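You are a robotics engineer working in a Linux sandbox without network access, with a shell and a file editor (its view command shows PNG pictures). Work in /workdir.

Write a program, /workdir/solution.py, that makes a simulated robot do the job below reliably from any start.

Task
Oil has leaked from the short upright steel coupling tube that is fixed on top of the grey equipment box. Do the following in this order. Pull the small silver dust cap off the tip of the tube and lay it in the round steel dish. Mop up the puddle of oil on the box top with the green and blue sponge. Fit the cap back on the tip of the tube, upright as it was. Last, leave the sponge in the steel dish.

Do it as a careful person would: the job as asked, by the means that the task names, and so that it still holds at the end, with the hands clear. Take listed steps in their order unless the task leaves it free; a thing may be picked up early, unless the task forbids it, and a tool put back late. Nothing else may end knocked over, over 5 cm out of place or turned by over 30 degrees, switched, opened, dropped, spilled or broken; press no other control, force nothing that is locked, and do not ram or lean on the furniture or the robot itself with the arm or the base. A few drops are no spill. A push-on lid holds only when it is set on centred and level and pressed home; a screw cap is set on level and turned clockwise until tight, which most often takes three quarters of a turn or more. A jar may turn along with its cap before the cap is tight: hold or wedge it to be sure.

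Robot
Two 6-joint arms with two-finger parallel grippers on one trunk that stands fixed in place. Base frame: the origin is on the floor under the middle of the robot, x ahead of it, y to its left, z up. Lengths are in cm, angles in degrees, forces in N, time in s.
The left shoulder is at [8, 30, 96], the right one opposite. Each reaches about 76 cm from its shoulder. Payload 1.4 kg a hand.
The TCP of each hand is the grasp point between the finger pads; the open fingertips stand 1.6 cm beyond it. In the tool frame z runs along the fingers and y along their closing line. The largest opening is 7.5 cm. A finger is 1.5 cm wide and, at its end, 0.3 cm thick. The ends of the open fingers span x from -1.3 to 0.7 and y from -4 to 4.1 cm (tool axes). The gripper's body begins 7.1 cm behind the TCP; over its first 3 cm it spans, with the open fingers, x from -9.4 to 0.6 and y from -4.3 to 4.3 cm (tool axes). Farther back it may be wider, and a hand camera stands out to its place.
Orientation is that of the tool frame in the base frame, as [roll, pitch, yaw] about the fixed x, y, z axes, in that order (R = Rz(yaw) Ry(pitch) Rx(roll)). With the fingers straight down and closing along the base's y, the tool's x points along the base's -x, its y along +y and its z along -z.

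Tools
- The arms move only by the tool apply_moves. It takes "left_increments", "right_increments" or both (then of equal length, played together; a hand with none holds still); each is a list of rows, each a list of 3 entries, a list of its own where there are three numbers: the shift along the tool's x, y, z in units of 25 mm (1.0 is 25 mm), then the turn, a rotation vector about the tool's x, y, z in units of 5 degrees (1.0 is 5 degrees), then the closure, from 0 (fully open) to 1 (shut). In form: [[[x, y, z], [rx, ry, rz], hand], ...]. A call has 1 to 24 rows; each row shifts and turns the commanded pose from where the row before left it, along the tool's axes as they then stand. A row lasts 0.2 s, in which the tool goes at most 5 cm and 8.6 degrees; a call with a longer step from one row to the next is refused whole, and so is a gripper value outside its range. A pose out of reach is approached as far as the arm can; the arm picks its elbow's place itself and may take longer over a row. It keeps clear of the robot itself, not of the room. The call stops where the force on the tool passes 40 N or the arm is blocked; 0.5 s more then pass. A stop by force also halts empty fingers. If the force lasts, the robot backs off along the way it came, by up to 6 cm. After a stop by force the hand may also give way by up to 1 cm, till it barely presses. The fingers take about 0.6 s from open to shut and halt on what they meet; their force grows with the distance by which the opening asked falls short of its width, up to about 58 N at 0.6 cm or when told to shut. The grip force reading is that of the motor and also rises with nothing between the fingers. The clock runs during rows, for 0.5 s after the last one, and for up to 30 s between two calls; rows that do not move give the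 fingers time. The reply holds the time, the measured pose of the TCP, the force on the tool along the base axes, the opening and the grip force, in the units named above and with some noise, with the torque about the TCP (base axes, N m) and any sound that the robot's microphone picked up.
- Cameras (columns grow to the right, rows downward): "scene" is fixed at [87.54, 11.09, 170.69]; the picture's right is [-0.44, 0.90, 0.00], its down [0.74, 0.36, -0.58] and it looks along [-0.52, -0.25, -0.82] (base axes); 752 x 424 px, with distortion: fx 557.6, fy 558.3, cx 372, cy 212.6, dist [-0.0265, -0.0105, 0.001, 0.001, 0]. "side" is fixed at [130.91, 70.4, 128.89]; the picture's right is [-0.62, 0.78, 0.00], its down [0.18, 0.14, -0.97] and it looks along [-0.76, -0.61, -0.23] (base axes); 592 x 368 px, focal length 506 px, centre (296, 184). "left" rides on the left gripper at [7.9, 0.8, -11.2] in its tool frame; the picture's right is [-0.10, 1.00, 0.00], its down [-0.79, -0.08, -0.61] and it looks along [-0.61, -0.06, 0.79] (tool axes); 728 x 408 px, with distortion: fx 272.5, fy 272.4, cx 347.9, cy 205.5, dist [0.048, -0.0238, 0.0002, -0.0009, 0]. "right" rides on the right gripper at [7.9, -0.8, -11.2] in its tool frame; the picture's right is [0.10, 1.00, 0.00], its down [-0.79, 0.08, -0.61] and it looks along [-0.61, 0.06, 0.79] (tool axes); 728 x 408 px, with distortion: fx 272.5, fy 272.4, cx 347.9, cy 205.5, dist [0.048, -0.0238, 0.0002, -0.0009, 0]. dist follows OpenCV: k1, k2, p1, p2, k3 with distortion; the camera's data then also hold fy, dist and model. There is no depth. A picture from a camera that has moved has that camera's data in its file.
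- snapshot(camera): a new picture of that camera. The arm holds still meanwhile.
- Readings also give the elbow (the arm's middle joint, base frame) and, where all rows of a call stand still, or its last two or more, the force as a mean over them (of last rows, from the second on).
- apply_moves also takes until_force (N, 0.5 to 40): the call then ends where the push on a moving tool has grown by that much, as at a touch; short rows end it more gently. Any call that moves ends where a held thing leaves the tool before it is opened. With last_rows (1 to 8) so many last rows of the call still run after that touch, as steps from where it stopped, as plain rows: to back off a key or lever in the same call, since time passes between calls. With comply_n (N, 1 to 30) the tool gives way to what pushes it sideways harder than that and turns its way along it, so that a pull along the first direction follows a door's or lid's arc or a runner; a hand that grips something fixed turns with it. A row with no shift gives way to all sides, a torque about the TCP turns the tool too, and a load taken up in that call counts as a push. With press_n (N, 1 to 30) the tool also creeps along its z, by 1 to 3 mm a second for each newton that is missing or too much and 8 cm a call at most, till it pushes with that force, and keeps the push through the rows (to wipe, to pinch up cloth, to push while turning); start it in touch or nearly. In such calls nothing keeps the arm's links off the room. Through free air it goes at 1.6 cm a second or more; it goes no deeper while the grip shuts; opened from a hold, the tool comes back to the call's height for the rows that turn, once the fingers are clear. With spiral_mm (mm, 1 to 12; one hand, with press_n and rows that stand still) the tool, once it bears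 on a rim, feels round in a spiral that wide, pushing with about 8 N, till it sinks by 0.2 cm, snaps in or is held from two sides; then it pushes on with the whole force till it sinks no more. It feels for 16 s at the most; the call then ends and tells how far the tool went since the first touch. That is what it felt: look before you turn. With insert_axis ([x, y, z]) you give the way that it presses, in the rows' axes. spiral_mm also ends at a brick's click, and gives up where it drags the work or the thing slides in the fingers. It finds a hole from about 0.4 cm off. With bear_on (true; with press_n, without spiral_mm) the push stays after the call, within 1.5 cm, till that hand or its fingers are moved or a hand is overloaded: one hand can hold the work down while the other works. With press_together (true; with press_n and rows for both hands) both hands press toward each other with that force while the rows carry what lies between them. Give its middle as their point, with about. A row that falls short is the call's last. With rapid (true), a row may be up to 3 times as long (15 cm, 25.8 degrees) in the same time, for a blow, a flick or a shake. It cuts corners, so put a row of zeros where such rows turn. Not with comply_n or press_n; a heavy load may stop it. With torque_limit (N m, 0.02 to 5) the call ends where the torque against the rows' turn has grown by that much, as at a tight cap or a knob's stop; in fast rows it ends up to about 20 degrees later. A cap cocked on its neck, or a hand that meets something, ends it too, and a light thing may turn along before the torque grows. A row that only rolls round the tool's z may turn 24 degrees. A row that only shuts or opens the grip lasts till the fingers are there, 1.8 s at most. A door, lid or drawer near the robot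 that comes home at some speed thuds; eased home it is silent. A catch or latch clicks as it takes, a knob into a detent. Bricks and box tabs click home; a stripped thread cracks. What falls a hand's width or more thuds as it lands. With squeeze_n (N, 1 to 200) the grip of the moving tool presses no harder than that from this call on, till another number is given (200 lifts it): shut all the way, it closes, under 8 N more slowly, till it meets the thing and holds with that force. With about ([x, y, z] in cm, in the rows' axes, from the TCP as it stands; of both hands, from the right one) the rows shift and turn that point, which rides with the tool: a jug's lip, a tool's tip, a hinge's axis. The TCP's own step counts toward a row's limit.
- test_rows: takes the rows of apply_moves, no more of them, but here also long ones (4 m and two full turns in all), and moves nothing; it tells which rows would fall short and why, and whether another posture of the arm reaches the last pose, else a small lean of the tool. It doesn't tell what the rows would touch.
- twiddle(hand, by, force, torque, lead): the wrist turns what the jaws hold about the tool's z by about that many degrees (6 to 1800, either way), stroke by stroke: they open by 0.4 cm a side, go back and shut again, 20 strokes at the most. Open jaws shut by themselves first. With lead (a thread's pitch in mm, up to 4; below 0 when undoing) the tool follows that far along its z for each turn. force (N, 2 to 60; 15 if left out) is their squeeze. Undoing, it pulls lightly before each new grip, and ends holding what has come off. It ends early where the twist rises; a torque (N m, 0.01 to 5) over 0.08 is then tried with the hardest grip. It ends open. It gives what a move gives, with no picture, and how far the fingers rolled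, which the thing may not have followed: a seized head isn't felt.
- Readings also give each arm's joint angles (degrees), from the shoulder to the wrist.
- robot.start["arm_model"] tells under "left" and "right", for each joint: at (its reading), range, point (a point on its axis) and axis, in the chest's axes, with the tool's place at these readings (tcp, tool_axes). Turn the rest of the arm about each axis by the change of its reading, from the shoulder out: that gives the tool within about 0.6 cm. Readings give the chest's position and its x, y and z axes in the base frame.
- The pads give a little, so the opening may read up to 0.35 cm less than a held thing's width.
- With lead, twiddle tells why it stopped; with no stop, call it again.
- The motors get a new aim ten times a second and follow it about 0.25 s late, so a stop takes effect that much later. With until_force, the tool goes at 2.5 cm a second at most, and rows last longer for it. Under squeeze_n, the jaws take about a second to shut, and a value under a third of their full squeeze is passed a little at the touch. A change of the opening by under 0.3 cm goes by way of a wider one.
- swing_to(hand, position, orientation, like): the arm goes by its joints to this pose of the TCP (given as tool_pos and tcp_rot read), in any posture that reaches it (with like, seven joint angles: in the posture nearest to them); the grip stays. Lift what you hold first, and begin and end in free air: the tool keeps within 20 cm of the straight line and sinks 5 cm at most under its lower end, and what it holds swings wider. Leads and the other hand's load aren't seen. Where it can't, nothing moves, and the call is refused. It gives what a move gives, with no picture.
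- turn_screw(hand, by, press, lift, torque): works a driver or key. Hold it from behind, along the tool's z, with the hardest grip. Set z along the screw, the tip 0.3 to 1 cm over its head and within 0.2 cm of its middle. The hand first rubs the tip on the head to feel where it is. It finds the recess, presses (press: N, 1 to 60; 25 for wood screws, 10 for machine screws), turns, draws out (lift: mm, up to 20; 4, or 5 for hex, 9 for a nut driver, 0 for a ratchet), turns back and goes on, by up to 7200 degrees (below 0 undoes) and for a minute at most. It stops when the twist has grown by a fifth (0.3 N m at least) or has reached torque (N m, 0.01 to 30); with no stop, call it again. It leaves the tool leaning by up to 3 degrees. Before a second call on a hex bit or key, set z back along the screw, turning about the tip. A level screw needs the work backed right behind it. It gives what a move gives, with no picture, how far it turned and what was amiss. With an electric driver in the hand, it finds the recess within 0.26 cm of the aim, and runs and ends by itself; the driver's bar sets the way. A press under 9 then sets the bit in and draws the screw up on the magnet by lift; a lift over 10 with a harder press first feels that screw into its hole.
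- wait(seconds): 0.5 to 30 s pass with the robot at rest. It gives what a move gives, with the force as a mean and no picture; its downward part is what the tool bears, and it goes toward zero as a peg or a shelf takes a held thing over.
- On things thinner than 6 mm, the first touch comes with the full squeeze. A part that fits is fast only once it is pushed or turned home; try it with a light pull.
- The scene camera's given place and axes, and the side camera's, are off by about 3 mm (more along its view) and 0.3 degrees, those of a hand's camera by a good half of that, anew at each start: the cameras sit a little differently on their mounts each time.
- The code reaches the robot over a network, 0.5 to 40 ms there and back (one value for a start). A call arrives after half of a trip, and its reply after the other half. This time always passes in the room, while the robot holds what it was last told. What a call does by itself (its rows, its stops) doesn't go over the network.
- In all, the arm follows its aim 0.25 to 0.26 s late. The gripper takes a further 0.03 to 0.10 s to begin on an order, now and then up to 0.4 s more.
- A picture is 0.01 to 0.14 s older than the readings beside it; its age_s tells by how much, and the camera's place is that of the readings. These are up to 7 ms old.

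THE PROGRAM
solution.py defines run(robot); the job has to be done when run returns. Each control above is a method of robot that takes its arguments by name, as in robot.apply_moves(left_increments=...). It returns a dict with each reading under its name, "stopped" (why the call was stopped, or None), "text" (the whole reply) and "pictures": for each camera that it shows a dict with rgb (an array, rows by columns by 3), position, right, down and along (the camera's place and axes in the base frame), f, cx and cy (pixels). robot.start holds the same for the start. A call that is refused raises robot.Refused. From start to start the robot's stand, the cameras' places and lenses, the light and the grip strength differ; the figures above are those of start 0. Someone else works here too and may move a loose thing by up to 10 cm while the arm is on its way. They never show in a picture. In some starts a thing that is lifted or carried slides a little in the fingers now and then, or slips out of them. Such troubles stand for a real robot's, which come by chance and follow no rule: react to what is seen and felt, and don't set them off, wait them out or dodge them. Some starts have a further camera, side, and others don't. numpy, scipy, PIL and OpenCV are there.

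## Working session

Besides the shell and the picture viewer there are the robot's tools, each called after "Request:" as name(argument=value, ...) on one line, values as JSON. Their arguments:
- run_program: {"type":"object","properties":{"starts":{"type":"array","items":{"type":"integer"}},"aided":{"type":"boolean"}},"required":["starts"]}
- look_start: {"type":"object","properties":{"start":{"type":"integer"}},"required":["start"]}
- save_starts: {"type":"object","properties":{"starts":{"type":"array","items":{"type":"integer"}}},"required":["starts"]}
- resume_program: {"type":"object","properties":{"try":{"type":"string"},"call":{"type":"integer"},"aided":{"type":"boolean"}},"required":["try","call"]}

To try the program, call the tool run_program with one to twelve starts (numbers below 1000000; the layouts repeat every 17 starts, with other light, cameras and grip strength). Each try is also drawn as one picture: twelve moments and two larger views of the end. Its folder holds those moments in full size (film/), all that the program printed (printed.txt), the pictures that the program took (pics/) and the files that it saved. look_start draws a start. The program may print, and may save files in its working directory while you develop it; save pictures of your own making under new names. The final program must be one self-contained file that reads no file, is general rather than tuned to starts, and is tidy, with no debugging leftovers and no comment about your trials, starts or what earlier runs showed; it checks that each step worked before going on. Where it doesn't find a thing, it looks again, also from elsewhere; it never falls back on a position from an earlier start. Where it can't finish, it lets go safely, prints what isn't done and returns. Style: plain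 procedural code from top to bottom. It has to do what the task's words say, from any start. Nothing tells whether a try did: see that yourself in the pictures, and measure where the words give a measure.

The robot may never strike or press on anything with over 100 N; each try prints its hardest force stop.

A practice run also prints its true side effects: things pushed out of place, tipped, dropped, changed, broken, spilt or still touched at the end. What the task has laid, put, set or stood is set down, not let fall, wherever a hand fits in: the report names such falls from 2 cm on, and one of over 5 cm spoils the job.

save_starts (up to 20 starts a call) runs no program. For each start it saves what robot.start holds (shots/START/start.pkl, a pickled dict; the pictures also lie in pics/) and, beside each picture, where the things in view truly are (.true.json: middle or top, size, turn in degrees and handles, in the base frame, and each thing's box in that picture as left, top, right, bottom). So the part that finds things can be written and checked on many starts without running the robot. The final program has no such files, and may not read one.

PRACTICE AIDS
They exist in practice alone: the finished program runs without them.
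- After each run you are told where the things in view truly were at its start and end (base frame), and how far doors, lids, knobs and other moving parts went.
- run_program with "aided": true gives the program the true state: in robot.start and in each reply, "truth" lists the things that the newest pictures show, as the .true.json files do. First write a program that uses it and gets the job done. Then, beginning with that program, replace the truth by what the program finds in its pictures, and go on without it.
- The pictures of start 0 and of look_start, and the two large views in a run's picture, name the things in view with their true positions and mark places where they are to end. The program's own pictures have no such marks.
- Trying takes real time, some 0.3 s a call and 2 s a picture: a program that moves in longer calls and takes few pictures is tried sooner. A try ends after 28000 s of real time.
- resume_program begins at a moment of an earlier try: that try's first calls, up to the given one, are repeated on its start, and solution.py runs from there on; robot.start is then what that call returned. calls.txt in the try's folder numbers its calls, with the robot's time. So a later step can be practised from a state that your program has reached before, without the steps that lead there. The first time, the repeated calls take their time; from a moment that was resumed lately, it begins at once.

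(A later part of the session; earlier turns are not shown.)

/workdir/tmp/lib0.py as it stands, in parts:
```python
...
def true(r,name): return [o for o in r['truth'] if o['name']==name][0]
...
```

View /workdir/tmp/m.png

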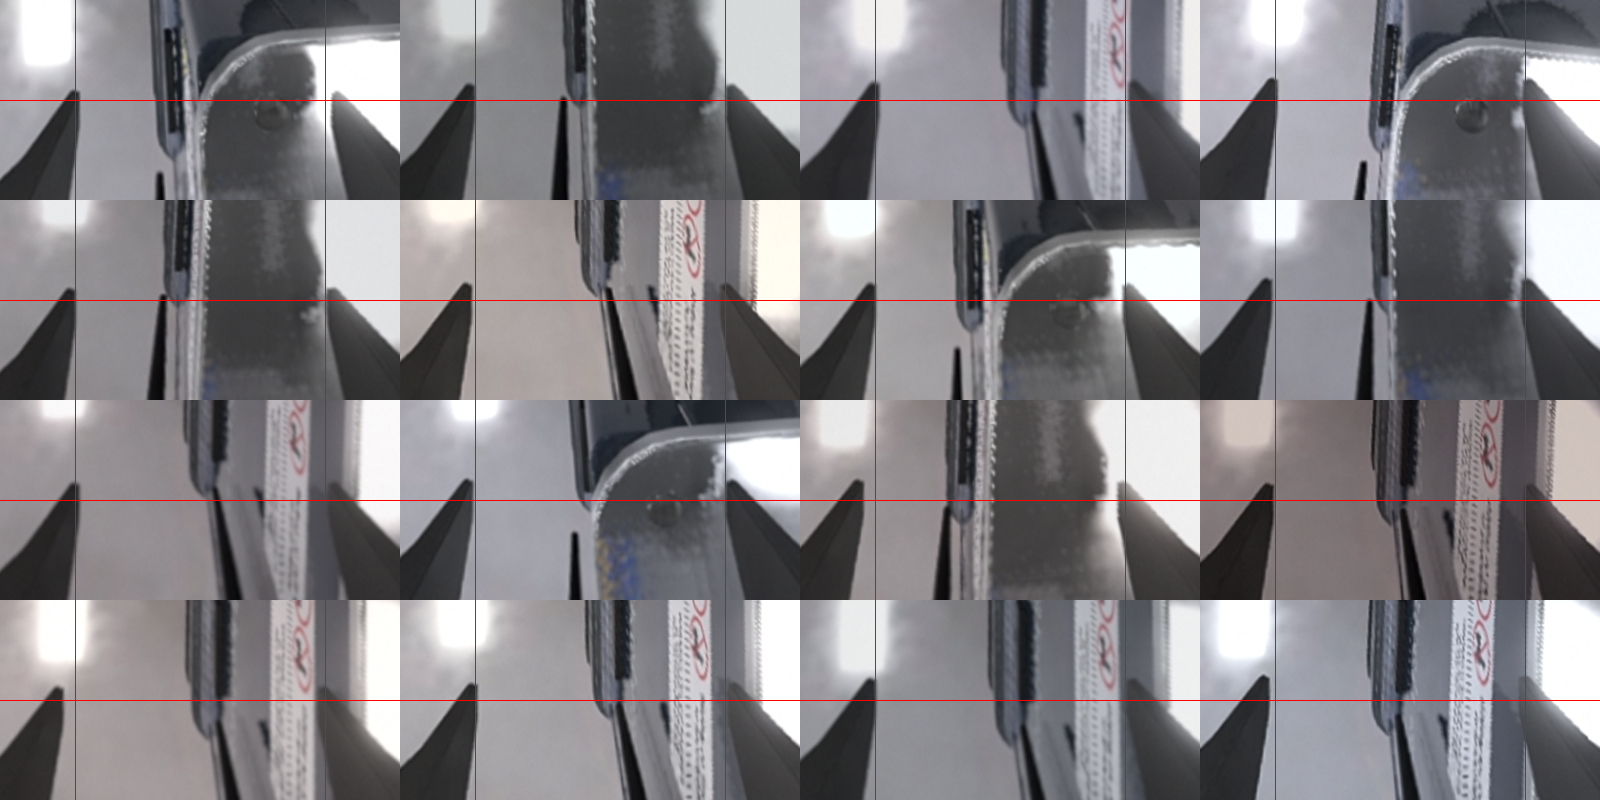

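```bash
cd /workdir; ls; ls tmp runs; cat tmp/lib0.py; cat tmp/kin.py
```

```text
pics
runs
shots
solution.py
start0
tmp
runs:
002_start0
003_start0
004_start0
005_start9
006_start1
006_start10
006_start13
006_start16
006_start5
006_start6

tmp:
fing.py
kin.py
lay.py
lib0.py
m.png
m1.png
mont.py
prof.py
prof2.py
prof3.py
prof4.py
sheet.py
sheet0.png
sheet1.png
sheet2.png
stiff.py
vis0.py
vis1.py
z.png
z.py
import numpy as np, pickle
from scipy.spatial.transform import Rotation as Rot
LOG=[]
S={}
np.set_printoptions(precision=2,suppress=True,linewidth=200)
def pose(r,h='right'):
    return np.array(r[h+'_tool_pos']),Rot.from_euler('xyz',r[h+'_tcp_rot'],degrees=True).as_matrix()
def rows_to(p0,R0,p1,R1,g,step=3.5,ang=7):
    rv=Rot.from_matrix(R0.T@R1).as_rotvec()
    n=int(max(1,np.ceil(np.linalg.norm(p1-p0)/step),np.ceil(np.degrees(np.linalg.norm(rv))/ang)))
    rows=[];R=R0
    for i in range(n):
        rows.append([list(R.T@(p1-p0)/n/2.5),list(np.degrees(rv)/n/5),g])
        R=R@Rot.from_rotvec(rv/n).as_matrix()
    return rows
def down(yaw=0,tilt=0):
    return Rot.from_euler('z',yaw,degrees=True).as_matrix()@Rot.from_euler('y',-tilt,degrees=True).as_matrix()@np.diag([-1.,1,-1])
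def azim(p): return np.degrees(np.arctan2(p[1]+30,p[0]-6))
def init(robot):
    S['robot']=robot; S['p'],S['R']=pose(robot.start); S['g']=0; S['r']=robot.start
def extra(r):
    return [l for l in r['text'].split('\n') if not l.startswith(('t:','left','right_','chest','right joints'))]
CALLS=[]
def show(r,tag=''):
    CALLS.append(dict(p=S['p'].copy(),R=S['R'].copy(),r={k:v for k,v in r.items() if k!='pictures'}))
    print(tag,'cmd',S['p'],'t',r['t'],r['right_tool_pos'],r['right_tcp_rot'],'F',r['right_contact_force'],'gap',r['right_finger_gap'],r['right_finger_force'],(r['stopped'] or '')[:60],[e[:200] for e in extra(r) if not e.startswith('stopped')],[(o['centre'],o.get('tilt')) for o in r.get('truth') or [] if o['name']==S.get('watch','coupling dust cap')])
def go(p1,R1=None,g=None,step=3.5,**kw):
    p1=np.array(p1,float); R1=S['R'] if R1 is None else R1
    if g is not None: S['g']=g
    r=S['robot'].apply_moves(right_increments=rows_to(S['p'],S['R'],p1,R1,S['g'],step),**kw)
    S['p'],S['R'],S['r']=p1,R1,r
    show(r)
    if r['stopped'] or 'out of reach' in r['text']: S['p'],S['R']=pose(r)
    return r
def grip(g,n=1,**kw):
    S['g']=g
    r=S['robot'].apply_moves(right_increments=[[[0,0,0],[0,0,0],g]]*n,**kw); S['r']=r; show(r,'grip'); return r
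def settle(p,n=3):
    for i in range(n):
        e=np.array(p)-pose(S['r'])[0]
        if np.linalg.norm(e)<.1: break
        go(S['p']+e)
def shot(cam='right',tag=''):
    s=S['robot'].snapshot(camera=cam)
    LOG.append(dict(tag=tag,cam=cam,pic=s['pictures'][cam],truth=s.get('truth'),r={k:v for k,v in S['r'].items() if k!='pictures'}))
    print('  shot',len(LOG)-1,tag)
    return s
def true(r,name): return [o for o in r['truth'] if o['name']==name][0]
def save(): pickle.dump(LOG,open('log.pkl','wb')); pickle.dump(CALLS,open('calls.pkl','wb'))
import numpy as np, pickle
from scipy.spatial.transform import Rotation as Rot
from scipy.optimize import least_squares
S=pickle.load(open('/workdir/shots/0/start.pkl','rb'))
M=S['arm_model']['right']; CH=np.array(S['chest position'])
J=[0,1,3,4,5,6]
def fk(q,M=M):
    R=np.eye(3);t=np.zeros(3)
    for j,a in zip(J,q):
        Rj=Rot.from_rotvec(np.array(M['axis'][j])*np.radians(a-M['at'][j])).as_matrix()
        pj=np.array(M['point'][j])
        t=t+R@(pj-Rj@pj);R=R@Rj
    return CH+t+R@np.array(M['tcp']),R@np.array(M['tool_axes']).T
def down(yaw=0,tilt=0):
    return Rot.from_euler('z',yaw,degrees=True).as_matrix()@Rot.from_euler('y',-tilt,degrees=True).as_matrix()@np.diag([-1.,1,-1])
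def ik(p,R,M=M):
    lo=np.array([M['range'][j][0] for j in J]);hi=np.array([M['range'][j][1] for j in J])
    def f(q):
        a,b=fk(q,M); return np.r_[a-p,20*Rot.from_matrix(R.T@b).as_rotvec()]
    r=least_squares(f,[M['at'][j] for j in J],bounds=(lo,hi))
    return r.x,np.linalg.norm(r.fun)
if __name__=='__main__':
    np.set_printoptions(precision=1,suppress=True)
    print(fk([0.8,26.5,65.3,87.4,90,0.8]), down(0,30))
    for name,p in [('cap',(60,-26.5,91.5)),('cap up',(60,-26.5,97)),('dish',(48.4,5,88.3)),('dish up',(48.4,5,97)),('sponge',(47.4,-10,88.7)),('sponge up',(47.4,-10,96)),('puddle',(51,-21,88.7)),('puddle far',(57,-18,88.7))]:
        az=np.degrees(np.arctan2(p[1]+30,p[0]-6))
        for yaw in sorted({0,round(az)}):
          for t in (0,10,15,20,25,30,40):
            q,e=ik(np.array(p),down(yaw,t))
            if e<.2: print(name,yaw,t,q,round(e,2))
```

```bash
cd /workdir; cat tmp/vis0.py; cat tmp/vis1.py; cat tmp/mont.py; cat solution.py | tail -60
```

```text
import pickle,cv2,numpy as np
from scipy.spatial.transform import Rotation as Rot
np.set_printoptions(precision=2,suppress=True,linewidth=200)
def cam(pic):
    K=np.array([[pic['f'],0,pic['cx']],[0,pic.get('fy',pic['f']),pic['cy']],[0,0,1.]])
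    return dict(K=K,dist=np.array(pic.get('dist',np.zeros(5)),float),R=np.array([pic['right'],pic['down'],pic['along']],float),pos=np.array(pic['position'],float),rgb=pic['rgb'])
def rays(c,uv):
    n=cv2.undistortPoints(np.asarray(uv,float).reshape(-1,1,2),c['K'],c['dist']).reshape(-1,2)
    d=np.c_[n,np.ones(len(n))]@c['R']
    return d/np.linalg.norm(d,axis=1,keepdims=True)
def plumb(c,draw=False):
    g=cv2.cvtColor(c['rgb'],cv2.COLOR_RGB2GRAY)
    L=cv2.createLineSegmentDetector().detect(g)[0].reshape(-1,4)
    ln=np.hypot(L[:,0]-L[:,2],L[:,1]-L[:,3])
    mid=(L[:,:2]+L[:,2:])/2
    hand=(abs(mid[:,0]-c['K'][0,2])<215)&(cv2.erode(g,np.ones((5,5)))[mid[:,1].astype(int).clip(0,g.shape[0]-1),mid[:,0].astype(int).clip(0,g.shape[1]-1)]<60)&(mid[:,1]>150)
    keep=(ln>18)&~hand
    L,ln=L[keep],ln[keep]
    n=np.cross(rays(c,L[:,:2]),rays(c,L[:,2:])); n/=np.linalg.norm(n,axis=1,keepdims=True)
    sig=np.radians(.15+12/ln)
    t=np.radians(np.arange(-9,9.01,.25))
    A,B=np.meshgrid(t,t); V=np.stack([A.ravel(),B.ravel(),np.ones(A.size)],1)
    sc=(np.exp(-.5*((V@n.T)/sig)**2)*ln).sum(1)
    v=V[sc.argmax()]
    for i in range(8):
        w=np.exp(-.25*((n@v)/sig)**2)/sig**2
        H=(n[:,:2]*w[:,None]).T@n[:,:2]
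        v=np.r_[np.linalg.solve(H,-(n[:,:2]*w[:,None]).T@n[:,2]),1]
    inl=abs(n@v)<2*sig
    if draw:
        im=c['rgb'].copy()
        for l in L[inl]: cv2.line(im,tuple(l[:2].astype(int)),tuple(l[2:].astype(int)),(255,0,0),1)
        return im
    return v/np.linalg.norm(v),np.degrees(np.sqrt(np.diag(np.linalg.inv(H)))),ln[inl].sum()
if __name__=='__main__':
    for s in (1,5,6,10,13,16):
        L=pickle.load(open(f'runs/006_start{s}/log.pkl','rb'))
        out=[]
        for e in L:
            if e['cam']!='right': continue
            c=cam(e['pic']); v,sd,tot=plumb(c)
            a=np.radians(e['r']['right_tcp_rot'][2]+180); fw=np.array([np.cos(a),np.sin(a),0]); sdv=np.array([-fw[1],fw[0],0])
            out.append(f"{e['tag']} {np.degrees(v@fw):.1f},{np.degrees(v@sdv):.1f} ({sd.max():.2f},{tot:.0f})")
        print(s,' | '.join(out))
    ims=[plumb(cam(pickle.load(open(f'runs/006_start{s}/log.pkl','rb'))[i]['pic']),True) for s,i in((1,0),(5,2),(6,0),(10,3),(13,7),(16,9))]
    cv2.imwrite('tmp/m.png',np.vstack([np.hstack(ims[k:k+2]) for k in (0,2,4)])[:,:,::-1])
from vis0 import *
from scipy.optimize import minimize
UP=np.array([0,0,1.])
def view(e):
    c=cam(e['pic'])
    if e['cam']=='right':
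        v=plumb(c)[0]; Q=Rot.align_vectors([UP],[v])[0].as_matrix(); t=np.array(e['r']['right_tool_pos'])
        c['R']=c['R']@Q.T; c['pos']=t+Q@(c['pos']-t); c['tcp']=t
    return c
def project(c,P):
    q=(P-c['pos'])@c['R'].T
    z=np.maximum(q[...,2],.1); x,y=q[...,0]/z,q[...,1]/z
    k1,k2,p1,p2,k3=c['dist']; r2=np.minimum(x*x+y*y,3); s=1+r2*(k1+r2*(k2+r2*k3))
    return np.stack([(x*s+2*p1*x*y+p2*(r2+2*x*x))*c['K'][0,0]+c['K'][0,2],(y*s+p1*(r2+2*y*y)+2*p2*x*y)*c['K'][1,1]+c['K'][1,2]],-1)
def field(c,sig,soft=6.):
    key=('f',sig,soft)
    if key not in c:
        im=cv2.GaussianBlur(c['rgb'].astype('f4'),(0,0),sig)
        gx=cv2.Scharr(im,-1,1,0)/32;gy=cv2.Scharr(im,-1,0,1)/32
        a,b,d=(gx*gx).mean(2),(gx*gy).mean(2),(gy*gy).mean(2)
        m=np.sqrt(a+d)+1e-6; s=soft/max(sig,1)
        w=1/(m*(m+s))
        c[key]=np.dstack([(a-d)*w,2*b*w])
    return c[key]
def bil(F,uv):
    h,w=F.shape[:2]; x=np.clip(uv[...,0],0,w-1.001);y=np.clip(uv[...,1],0,h-1.001)
    i=x.astype(int);j=y.astype(int);a=(x-i)[...,None];b=(y-j)[...,None]
    ok=(x==uv[...,0])&(y==uv[...,1])
    return ((F[j,i]*(1-a)+F[j,i+1]*a)*(1-b)+(F[j+1,i]*(1-a)+F[j+1,i+1]*a)*b)*ok[...,None]
def ring(r,z,a0,a1,n):
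    a=np.radians(np.linspace(a0,a1,n)); return np.c_[r*np.cos(a),r*np.sin(a),np.full(n,z),-np.sin(a),np.cos(a),np.zeros(n)]
def sides(r,z0,z1,n):
    return np.array([[r*.08,s*r,z,0,0,1] for s in(-1,1) for z in np.linspace(z0,z1,n)])
def place(c,model,P):
    P=np.atleast_2d(P); d=c['pos'][:2]-P[:,:2]; d/=np.linalg.norm(d,axis=1,keepdims=True)
    B=np.zeros((len(P),3,3)); B[:,0,:2]=d; B[:,1,0]=-d[:,1];B[:,1,1]=d[:,0];B[:,2,2]=1
    X=P[:,None]+model[:,:3]@B; uv=project(c,X); t=project(c,X+.05*model[:,3:6]@B)-uv
    return uv,t
def resp(c,model,P,sig):
    uv,t=place(c,model,P); F=bil(field(c,sig),uv); n2=(t*t).sum(-1)+1e-12
    return (F[...,0]*(t[...,1]**2-t[...,0]**2)-F[...,1]*2*t[...,0]*t[...,1])/n2
def score(c,model,P,sig): return resp(c,model,P,sig).mean(-1)
def raygrid(c,p,lat,dep,ls,ds):
    a=p-c['pos'];a/=np.linalg.norm(a);u=np.cross(a,UP);u/=np.linalg.norm(u);v=np.cross(a,u)
    l=np.arange(-lat,lat+1e-6,ls);d=np.arange(-dep,dep+1e-6,ds)
    A,B,D=[x.ravel()[:,None] for x in np.meshgrid(l,l,d)]
    return p+A*u+B*v+D*a
def fit(c,model,p,lat=1.5,dep=1.5):
    G=raygrid(c,p,lat,dep,.07,.5); s=np.concatenate([score(c,model,G[i:i+2000],1.0) for i in range(0,len(G),2000)]); p=G[s.argmax()]
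    for lat,dep,ls,ds in((.08,.6,.02,.1),(.02,.15,.005,.025)):
        G=raygrid(c,p,lat,dep,ls,ds); s=score(c,model,G,.7); p=G[s.argmax()]
    return p,s.max()
def draw(c,model,p,z=5,half=(45,65),tag=''):
    uv=place(c,model,p)[0][0]; m=uv.mean(0).round().astype(int)
    im=cv2.copyMakeBorder(c['rgb'],300,300,300,300,0)[m[1]+300-half[1]:m[1]+300+half[1],m[0]+300-half[0]:m[0]+300+half[0]]
    im=cv2.resize(im,None,fx=z,fy=z,interpolation=cv2.INTER_CUBIC)
    for q in (uv-m+half+.5)*z-.5: cv2.circle(im,tuple(q.round().astype(int)),1,(255,0,0),-1)
    cv2.putText(im,tag,(3,15),0,.5,(255,255,0),1)
    return im
def sheet(ims,nc,fn='/workdir/tmp/m.png'):
    ims=list(ims)
    while len(ims)%nc: ims.append(ims[0]*0)
    cv2.imwrite(fn,np.vstack([np.hstack(ims[k:k+nc]) for k in range(0,len(ims),nc)])[:,:,::-1])
def tr(e,n): return np.array([o for o in e['truth'] if o['name']==n][0]['centre'])
import pickle,cv2,numpy as np,sys
L=pickle.load(open(sys.argv[1]+'/log.pkl','rb'))
ids=[int(a) for a in sys.argv[2].split(',')] if ',' in sys.argv[2] else range(*map(int,sys.argv[2].split(':')))
crop=list(map(int,sys.argv[3].split(','))) if len(sys.argv)>3 else None
ims=[]
for i in ids:
    im=L[i]['pic']['rgb']
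    if crop: im=cv2.resize(im[crop[1]:crop[3],crop[0]:crop[2]],None,fx=crop[4],fy=crop[4],interpolation=cv2.INTER_CUBIC)
    else: im=cv2.resize(im,(728,408))
    im=im.copy(); cv2.putText(im,f"{i} {L[i]['tag']}",(5,20),0,.6,(255,0,0),2); ims.append(im)
nc=max(1,1600//ims[0].shape[1])
while len(ims)%nc: ims.append(ims[0]*0)
cv2.imwrite('/workdir/tmp/m.png',np.vstack([np.hstack(ims[k:k+nc]) for k in range(0,len(ims),nc)])[:,:,::-1])
        R=R@Rot.from_rotvec(rv/n).as_matrix()
    return rows
def down(yaw=0,tilt=0):
    return Rot.from_euler('z',yaw,degrees=True).as_matrix()@Rot.from_euler('y',-tilt,degrees=True).as_matrix()@np.diag([-1.,1,-1])
def azim(p): return np.degrees(np.arctan2(p[1]+30,p[0]-6))
def init(robot):
    S['robot']=robot; S['p'],S['R']=pose(robot.start); S['g']=0; S['r']=robot.start
def extra(r):
    return [l for l in r['text'].split('\n') if not l.startswith(('t:','left','right_','chest','right joints'))]
CALLS=[]
def show(r,tag=''):
    CALLS.append(dict(p=S['p'].copy(),R=S['R'].copy(),r={k:v for k,v in r.items() if k!='pictures'}))
    print(tag,'cmd',S['p'],'t',r['t'],r['right_tool_pos'],r['right_tcp_rot'],'F',r['right_contact_force'],'gap',r['right_finger_gap'],r['right_finger_force'],(r['stopped'] or '')[:60],[e[:200] for e in extra(r) if not e.startswith('stopped')],[(o['centre'],o.get('tilt')) for o in r.get('truth') or [] if o['name']==S.get('watch','coupling dust cap')])
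def go(p1,R1=None,g=None,step=3.5,**kw):
    p1=np.array(p1,float); R1=S['R'] if R1 is None else R1
    if g is not None: S['g']=g
    r=S['robot'].apply_moves(right_increments=rows_to(S['p'],S['R'],p1,R1,S['g'],step),**kw)
    S['p'],S['R'],S['r']=p1,R1,r
    show(r)
    if r['stopped'] or 'out of reach' in r['text']: S['p'],S['R']=pose(r)
    return r
def grip(g,n=1,**kw):
    S['g']=g
    r=S['robot'].apply_moves(right_increments=[[[0,0,0],[0,0,0],g]]*n,**kw); S['r']=r; show(r,'grip'); return r
def settle(p,n=3):
    for i in range(n):
        e=np.array(p)-pose(S['r'])[0]
        if np.linalg.norm(e)<.1: break
        go(S['p']+e)
def shot(cam='right',tag=''):
    s=S['robot'].snapshot(camera=cam)
    LOG.append(dict(tag=tag,cam=cam,pic=s['pictures'][cam],truth=s.get('truth'),r={k:v for k,v in S['r'].items() if k!='pictures'}))
    print('  shot',len(LOG)-1,tag)
    return s
def true(r,name): return [o for o in r['truth'] if o['name']==name][0]
def save(): pickle.dump(LOG,open('log.pkl','wb')); pickle.dump(CALLS,open('calls.pkl','wb'))
def run(robot):
    global print
    print=lambda *a,**k:None
    init(robot)
    cap=np.array(true(robot.start,'coupling dust cap')['centre']); dish=np.array(true(robot.start,'steel parts dish')['centre']); sp=np.array(true(robot.start,'sponge')['centre'])
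    def at(p,back,z,tilt=30,yaw=None):
        a=azim(p) if yaw is None else yaw; fw=np.array([np.cos(np.radians(a)),np.sin(np.radians(a)),0])
        t=np.array([p[0],p[1],z])-back*fw
        go(t,down(a,tilt))
    go(S['p']+[0,0,8])
    at(sp,10,104); shot(tag='over'); shot('scene',tag='over')
    pud=cap+[-10,5.5,0]
    at(pud,7,102); shot(tag='over2')
    at(pud,2,96); shot(tag='pud')
    at(cap,4,99); shot(tag='cap1')
    at(cap,.6,95.5); shot(tag='cap2')
    at(cap,.6,92.6); shot(tag='cap3')
    at(cap,3,98)
    at(sp,3,97,yaw=0); shot(tag='sp1')
    at(sp,.6,93.8,yaw=0); shot(tag='sp2')
    at(sp,3,98,yaw=0)
    at(dish,4,100); shot(tag='dish1')
    at(dish,.6,95.5); shot(tag='dish2')
    save()
```

View /workdir/start0/pics/000_scene.png

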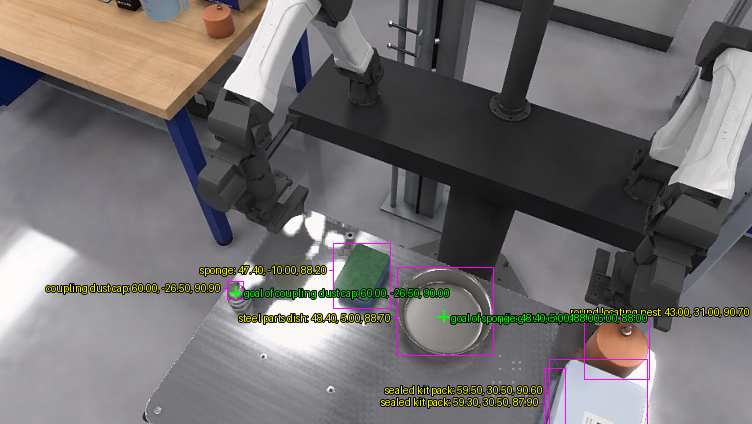

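```bash
cd /workdir; python tmp/mont.py runs/006_start1 0,2,3,4,6,7,8,9; python -c "
import pickle
S=pickle.load(open('shots/0/start.pkl','rb'))
print(S.keys()); print(S['arm_model']['right']); print(S['text'])
import json
print(json.load(open('shots/0/pics/000_scene.true.json'))) if 0 else None
"; ls shots/0 shots/0/pics
```

```text
dict_keys(['stopped', 'text', 't', 'left_tool_pos', 'left_tcp_rot', 'left_contact_force', 'left_ft_torque', 'left_finger_gap', 'left_finger_force', 'left_joint angles', 'left_elbow', 'right_tool_pos', 'right_tcp_rot', 'right_contact_force', 'right_ft_torque', 'right_finger_gap', 'right_finger_force', 'right_joint angles', 'right_elbow', 'chest position', 'chest axes', 'pictures', 'arm_model'])
{'at': [-0.19, 26.58, 0.0, 93.17, 59.71, 89.69, -0.28], 'range': [[-148.0, 173.0], [-88.0, 118.0], [0.0, 0.0], [2.0, 175.0], [-88.0, 88.0], [2.0, 178.0], [-118.0, 118.0]], 'point': [[6.0, -30.0, -4.09], [8.0, -30.0, 0.0], [8.0, -30.0, 0.0], [19.81, -30.04, 23.61], [44.06, -30.13, 16.66], [48.08, -30.14, 9.3], [44.16, -30.11, 5.74]], 'axis': [[0.0, 0.0, 1.0], [0.0034, 1.0, 0.0], [0.0, 0.0, 0.0], [0.0034, 1.0, 0.0], [0.0034, 1.0, 0.0], [-1.0, 0.0034, -0.0096], [0.0096, 0.0054, -0.9999]], 'slides': [False, False, False, False, False, False, False], 'tcp': [39.89, -30.04, -7.41], 'tool_axes': [[-1.0, -0.0015, -0.0096], [-0.0015, 1.0, 0.0054], [0.0096, 0.0054, -0.9999]]}
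t: 0.0
left_tool_pos: [30.58, 29.85, 88.66]
left_tcp_rot: [-179.5, 0.0, 179.7]
left_contact_force: [-0.9, -0.8, -0.6]
left_ft_torque: [-0.02, 0.04, 0.03]
left_finger_gap: 7.5
left_finger_force: 0.0
left_joint angles: [0.1, 7.7, 0.0, 118.0, 54.2, 89.5, -0.2]
left_elbow: [11.71, 30.06, 122.26]
right_tool_pos: [39.88, -30.05, 88.58]
right_tcp_rot: [179.7, 0.5, -179.9]
right_contact_force: [1.0, 0.6, 0.1]
right_ft_torque: [0.03, -0.01, 0.0]
right_finger_gap: 7.52
right_finger_force: 0.1
right_joint angles: [-0.2, 26.6, 0.0, 93.2, 59.7, 89.7, -0.3]
right_elbow: [19.88, -30.25, 119.35]
chest position: [-0.0, 0.0, 95.98]
chest axes: [[1.0, 0.0, 0.0], [0.0, 1.0, 0.0], [0.0, 0.0, 1.0]]
shots/0:
pics
start.pkl

shots/0/pics:
000_left.json
000_left.png
000_left.true.json
000_right.json
000_right.png
000_right.true.json
000_scene.json
000_scene.png
000_scene.true.json
000_side.json
000_side.png
000_side.true.json
```

View /workdir/tmp/m.png

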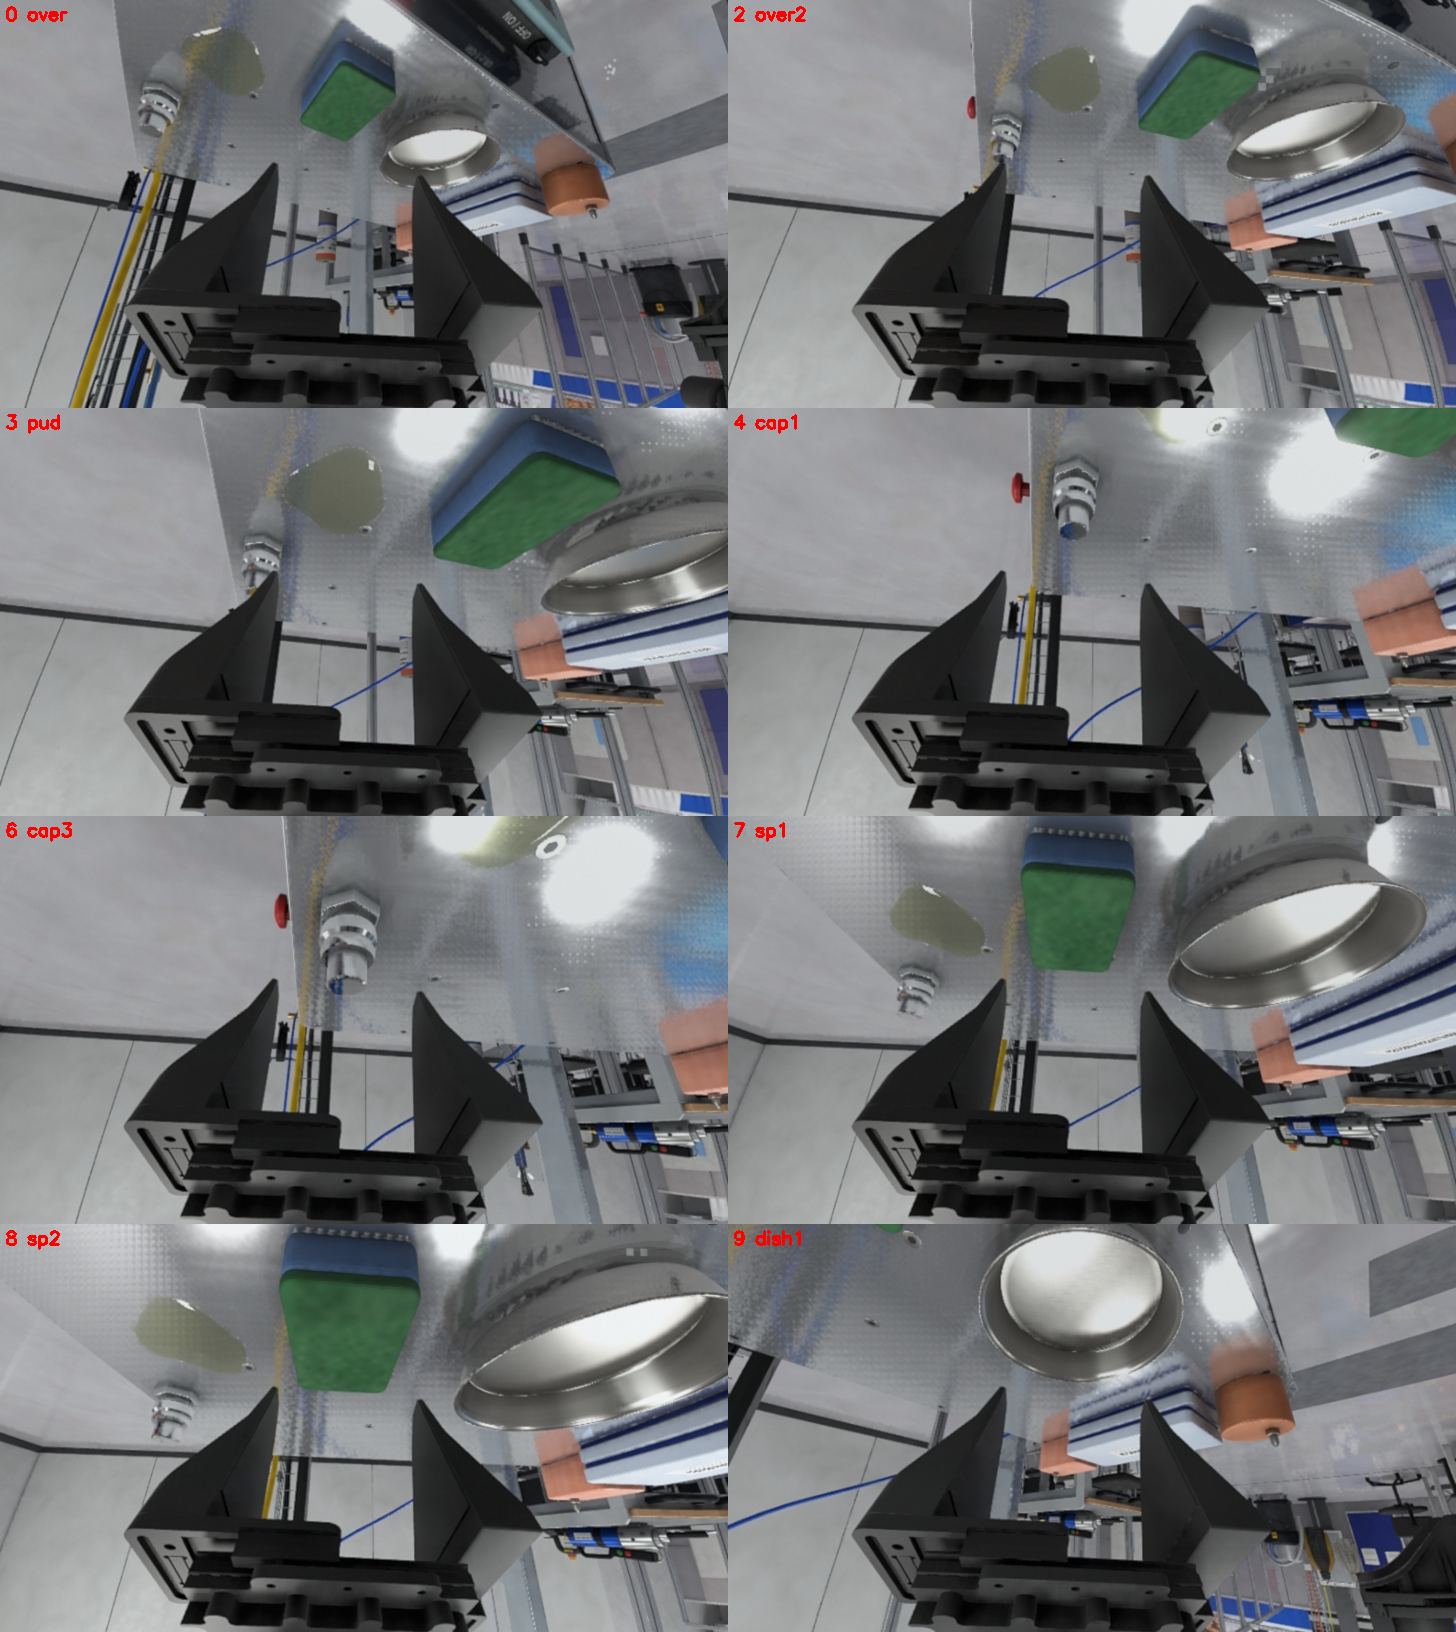

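```bash
cd /workdir; python tmp/mont.py runs/004_start0 0,1,2,3,4,6,10,5 270,60,430,230,2.5; cp tmp/m.png tmp/m1.png; python tmp/mont.py runs/003_start0 15,16,17,20,21,14,13,12 270,40,430,210,2.5; python - <<'E'
import pickle
for r in ('003','004'):
    L=pickle.load(open(f'/workdir/runs/{r}_start0/log.pkl','rb'))
    for i,e in enumerate(L): print(r,i,e['tag'],e['r']['right_tool_pos'],e['r']['right_tcp_rot'],e['r']['right_finger_gap'],[(o['centre'],o.get('tilt')) for o in e['truth'] if 'cap' in o['name']])
E
```

```text
003 0 over [41.78, -15.06, 101.44] [-179.8, 18.7, -164.6] 7.52 [([60.0, -26.5, 90.9], 0)]
003 1 over2 [50.02, -21.97, 99.3] [-179.9, 15.5, -172.1] 7.52 [([60.0, -26.5, 90.9], 0)]
003 2 pre [55.98, -26.33, 98.42] [180.0, 29.3, -176.4] 7.52 [([60.0, -26.5, 90.9], 0)]
003 3 pre2 [60.0, -26.39, 96.3] [-179.9, 30.7, -176.4] 7.52 [([60.0, -26.5, 90.9], 0)]
003 4 pre3 [59.95, -26.39, 93.05] [-179.9, 29.4, -176.4] 7.52 [([60.0, -26.5, 90.9], 0)]
003 5 at [60.06, -26.52, 91.88] [-179.8, 29.6, -176.4] 7.52 [([60.0, -26.5, 90.9], 0)]
003 6  [60.06, -26.52, 91.88] [-179.8, 29.6, -176.4] 7.52 [([60.0, -26.5, 90.9], 0)]
003 7  [60.06, -26.52, 91.88] [-179.8, 29.6, -176.4] 7.52 [([60.0, -26.5, 90.9], 0)]
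003 8 gripped [60.02, -26.54, 91.79] [-179.8, 29.4, -176.4] 3.11 [([60.0, -26.5, 90.9], 0)]
003 9 pull [60.0, -26.55, 91.82] [-179.8, 29.3, -176.4] 3.1 [([60.0, -26.5, 90.9], 0)]
003 10 pull [60.15, -26.47, 92.69] [-179.9, 29.8, -176.3] 2.2 [([60.0, -26.5, 90.9], 0)]
003 11 pull [60.13, -26.47, 92.71] [-179.9, 29.5, -176.3] 2.2 [([60.0, -26.5, 90.9], 0)]
003 12 pull [60.15, -26.47, 92.71] [-179.8, 29.0, -176.2] 2.2 [([60.0, -26.5, 90.9], 0)]
003 13 pull [60.17, -26.51, 92.75] [-179.8, 28.5, -176.1] 2.2 [([60.0, -26.5, 90.9], 0)]
003 14  [60.17, -26.51, 92.75] [-179.8, 28.5, -176.1] 2.2 [([60.0, -26.5, 90.9], 0)]
003 15 up [60.42, -26.43, 96.19] [-179.6, 30.0, -176.1] 2.2 [([60.2, -26.5, 94.3], 2)]
003 16 over dish [48.38, 4.86, 96.3] [180.0, 30.2, -140.9] 2.2 [([48.2, 4.3, 94.3], 2)]
003 17 in dish [48.48, 5.08, 90.87] [179.9, 29.8, -140.8] 2.15 [([48.3, 4.4, 88.9], 4)]
003 18 touch [48.47, 5.09, 90.85] [179.9, 29.9, -140.8] 2.15 [([48.3, 4.4, 88.9], 4)]
003 19 released [48.45, 5.04, 90.71] [179.9, 29.7, -140.8] 3.74 [([48.3, 4.4, 88.8], 0)]
003 20 above [48.47, 5.18, 95.79] [179.9, 31.2, -140.7] 3.74 [([48.3, 4.4, 88.8], 0)]
003 21 above2 [45.61, 2.25, 99.66] [-179.8, 30.5, -140.7] 7.45 [([48.3, 4.4, 88.8], 0)]
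003 22  [45.61, 2.25, 99.66] [-179.8, 30.5, -140.7] 7.45 [([48.3, 4.4, 88.8], 0)]
004 0 at [59.64, -26.56, 92.29] [-179.9, 29.2, -176.6] 4.51 [([60.0, -26.5, 90.9], 0)]
004 1 gripped [59.71, -26.46, 92.45] [-180.0, 29.5, -176.3] 2.18 [([60.0, -26.5, 90.9], 0)]
004 2 up [59.75, -26.54, 95.8] [-179.6, 29.6, -176.0] 2.17 [([60.0, -26.5, 94.2], 1)]
004 3 before [59.68, -26.56, 94.48] [-179.7, 29.0, -176.0] 2.17 [([60.0, -26.5, 92.9], 1)]
004 4 after [59.78, -26.49, 92.54] [-179.6, 29.8, -176.0] 2.17 [([60.0, -26.5, 91.0], 2)]
004 5 before [59.92, -26.5, 94.48] [-179.7, 30.0, -176.0] 2.17 [([60.2, -26.5, 92.9], 2)]
004 6 after [60.0, -26.48, 93.53] [-179.6, 31.5, -176.0] 2.15 [([60.3, -26.5, 92.1], 2)]
004 7 before [59.56, -26.51, 95.16] [-179.7, 29.7, -176.0] 2.15 [([59.8, -26.5, 93.6], 2)]
004 8 after [59.76, -26.44, 92.5] [-179.7, 30.3, -175.9] 2.15 [([60.0, -26.5, 91.0], 2)]
004 9 before [59.62, -25.98, 94.39] [-179.8, 30.1, -176.0] 2.15 [([59.9, -26.2, 92.9], 2)]
004 10 after [59.81, -25.91, 93.52] [-179.8, 31.8, -176.1] 2.15 [([60.1, -26.1, 92.1], 3)]
004 11 before [60.05, -26.54, 94.26] [-179.6, 30.1, -176.3] 2.15 [([60.3, -26.5, 92.7], 2)]
004 12 after [59.75, -26.32, 93.41] [179.2, 45.7, -176.0] 2.14 [([60.7, -26.5, 92.3], 16)]
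004 13 before [57.95, -26.6, 93.41] [-179.7, 33.3, -176.1] 2.14 [([58.3, -26.8, 92.1], 3)]
004 14 after [57.64, -26.5, 93.1] [-179.6, 43.6, -176.4] 2.14 [([58.5, -26.8, 91.9], 13)]
004 15 before [58.16, -25.98, 92.42] [-179.8, 17.6, -176.0] 2.14 [([57.6, -26.2, 90.8], 14)]
004 16 after [58.25, -26.04, 92.21] [175.6, 22.3, -176.5] 2.14 [([58.1, -25.7, 91.0], 10)]Traceback (most recent call last):
  File "/workdir/tmp/mont.py", line 4, in <module>
    crop=list(map(int,sys.argv[3].split(','))) if len(sys.argv)>3 else None
         ~~~~^^^^^^^^^^^^^^^^^^^^^^^^^^^^^^^^^
ValueError: invalid literal for int() with base 10: '2.5'
Traceback (most recent call last):
  File "/workdir/tmp/mont.py", line 4, in <module>
    crop=list(map(int,sys.argv[3].split(','))) if len(sys.argv)>3 else None
         ~~~~^^^^^^^^^^^^^^^^^^^^^^^^^^^^^^^^^
ValueError: invalid literal for int() with base 10: '2.5'
```

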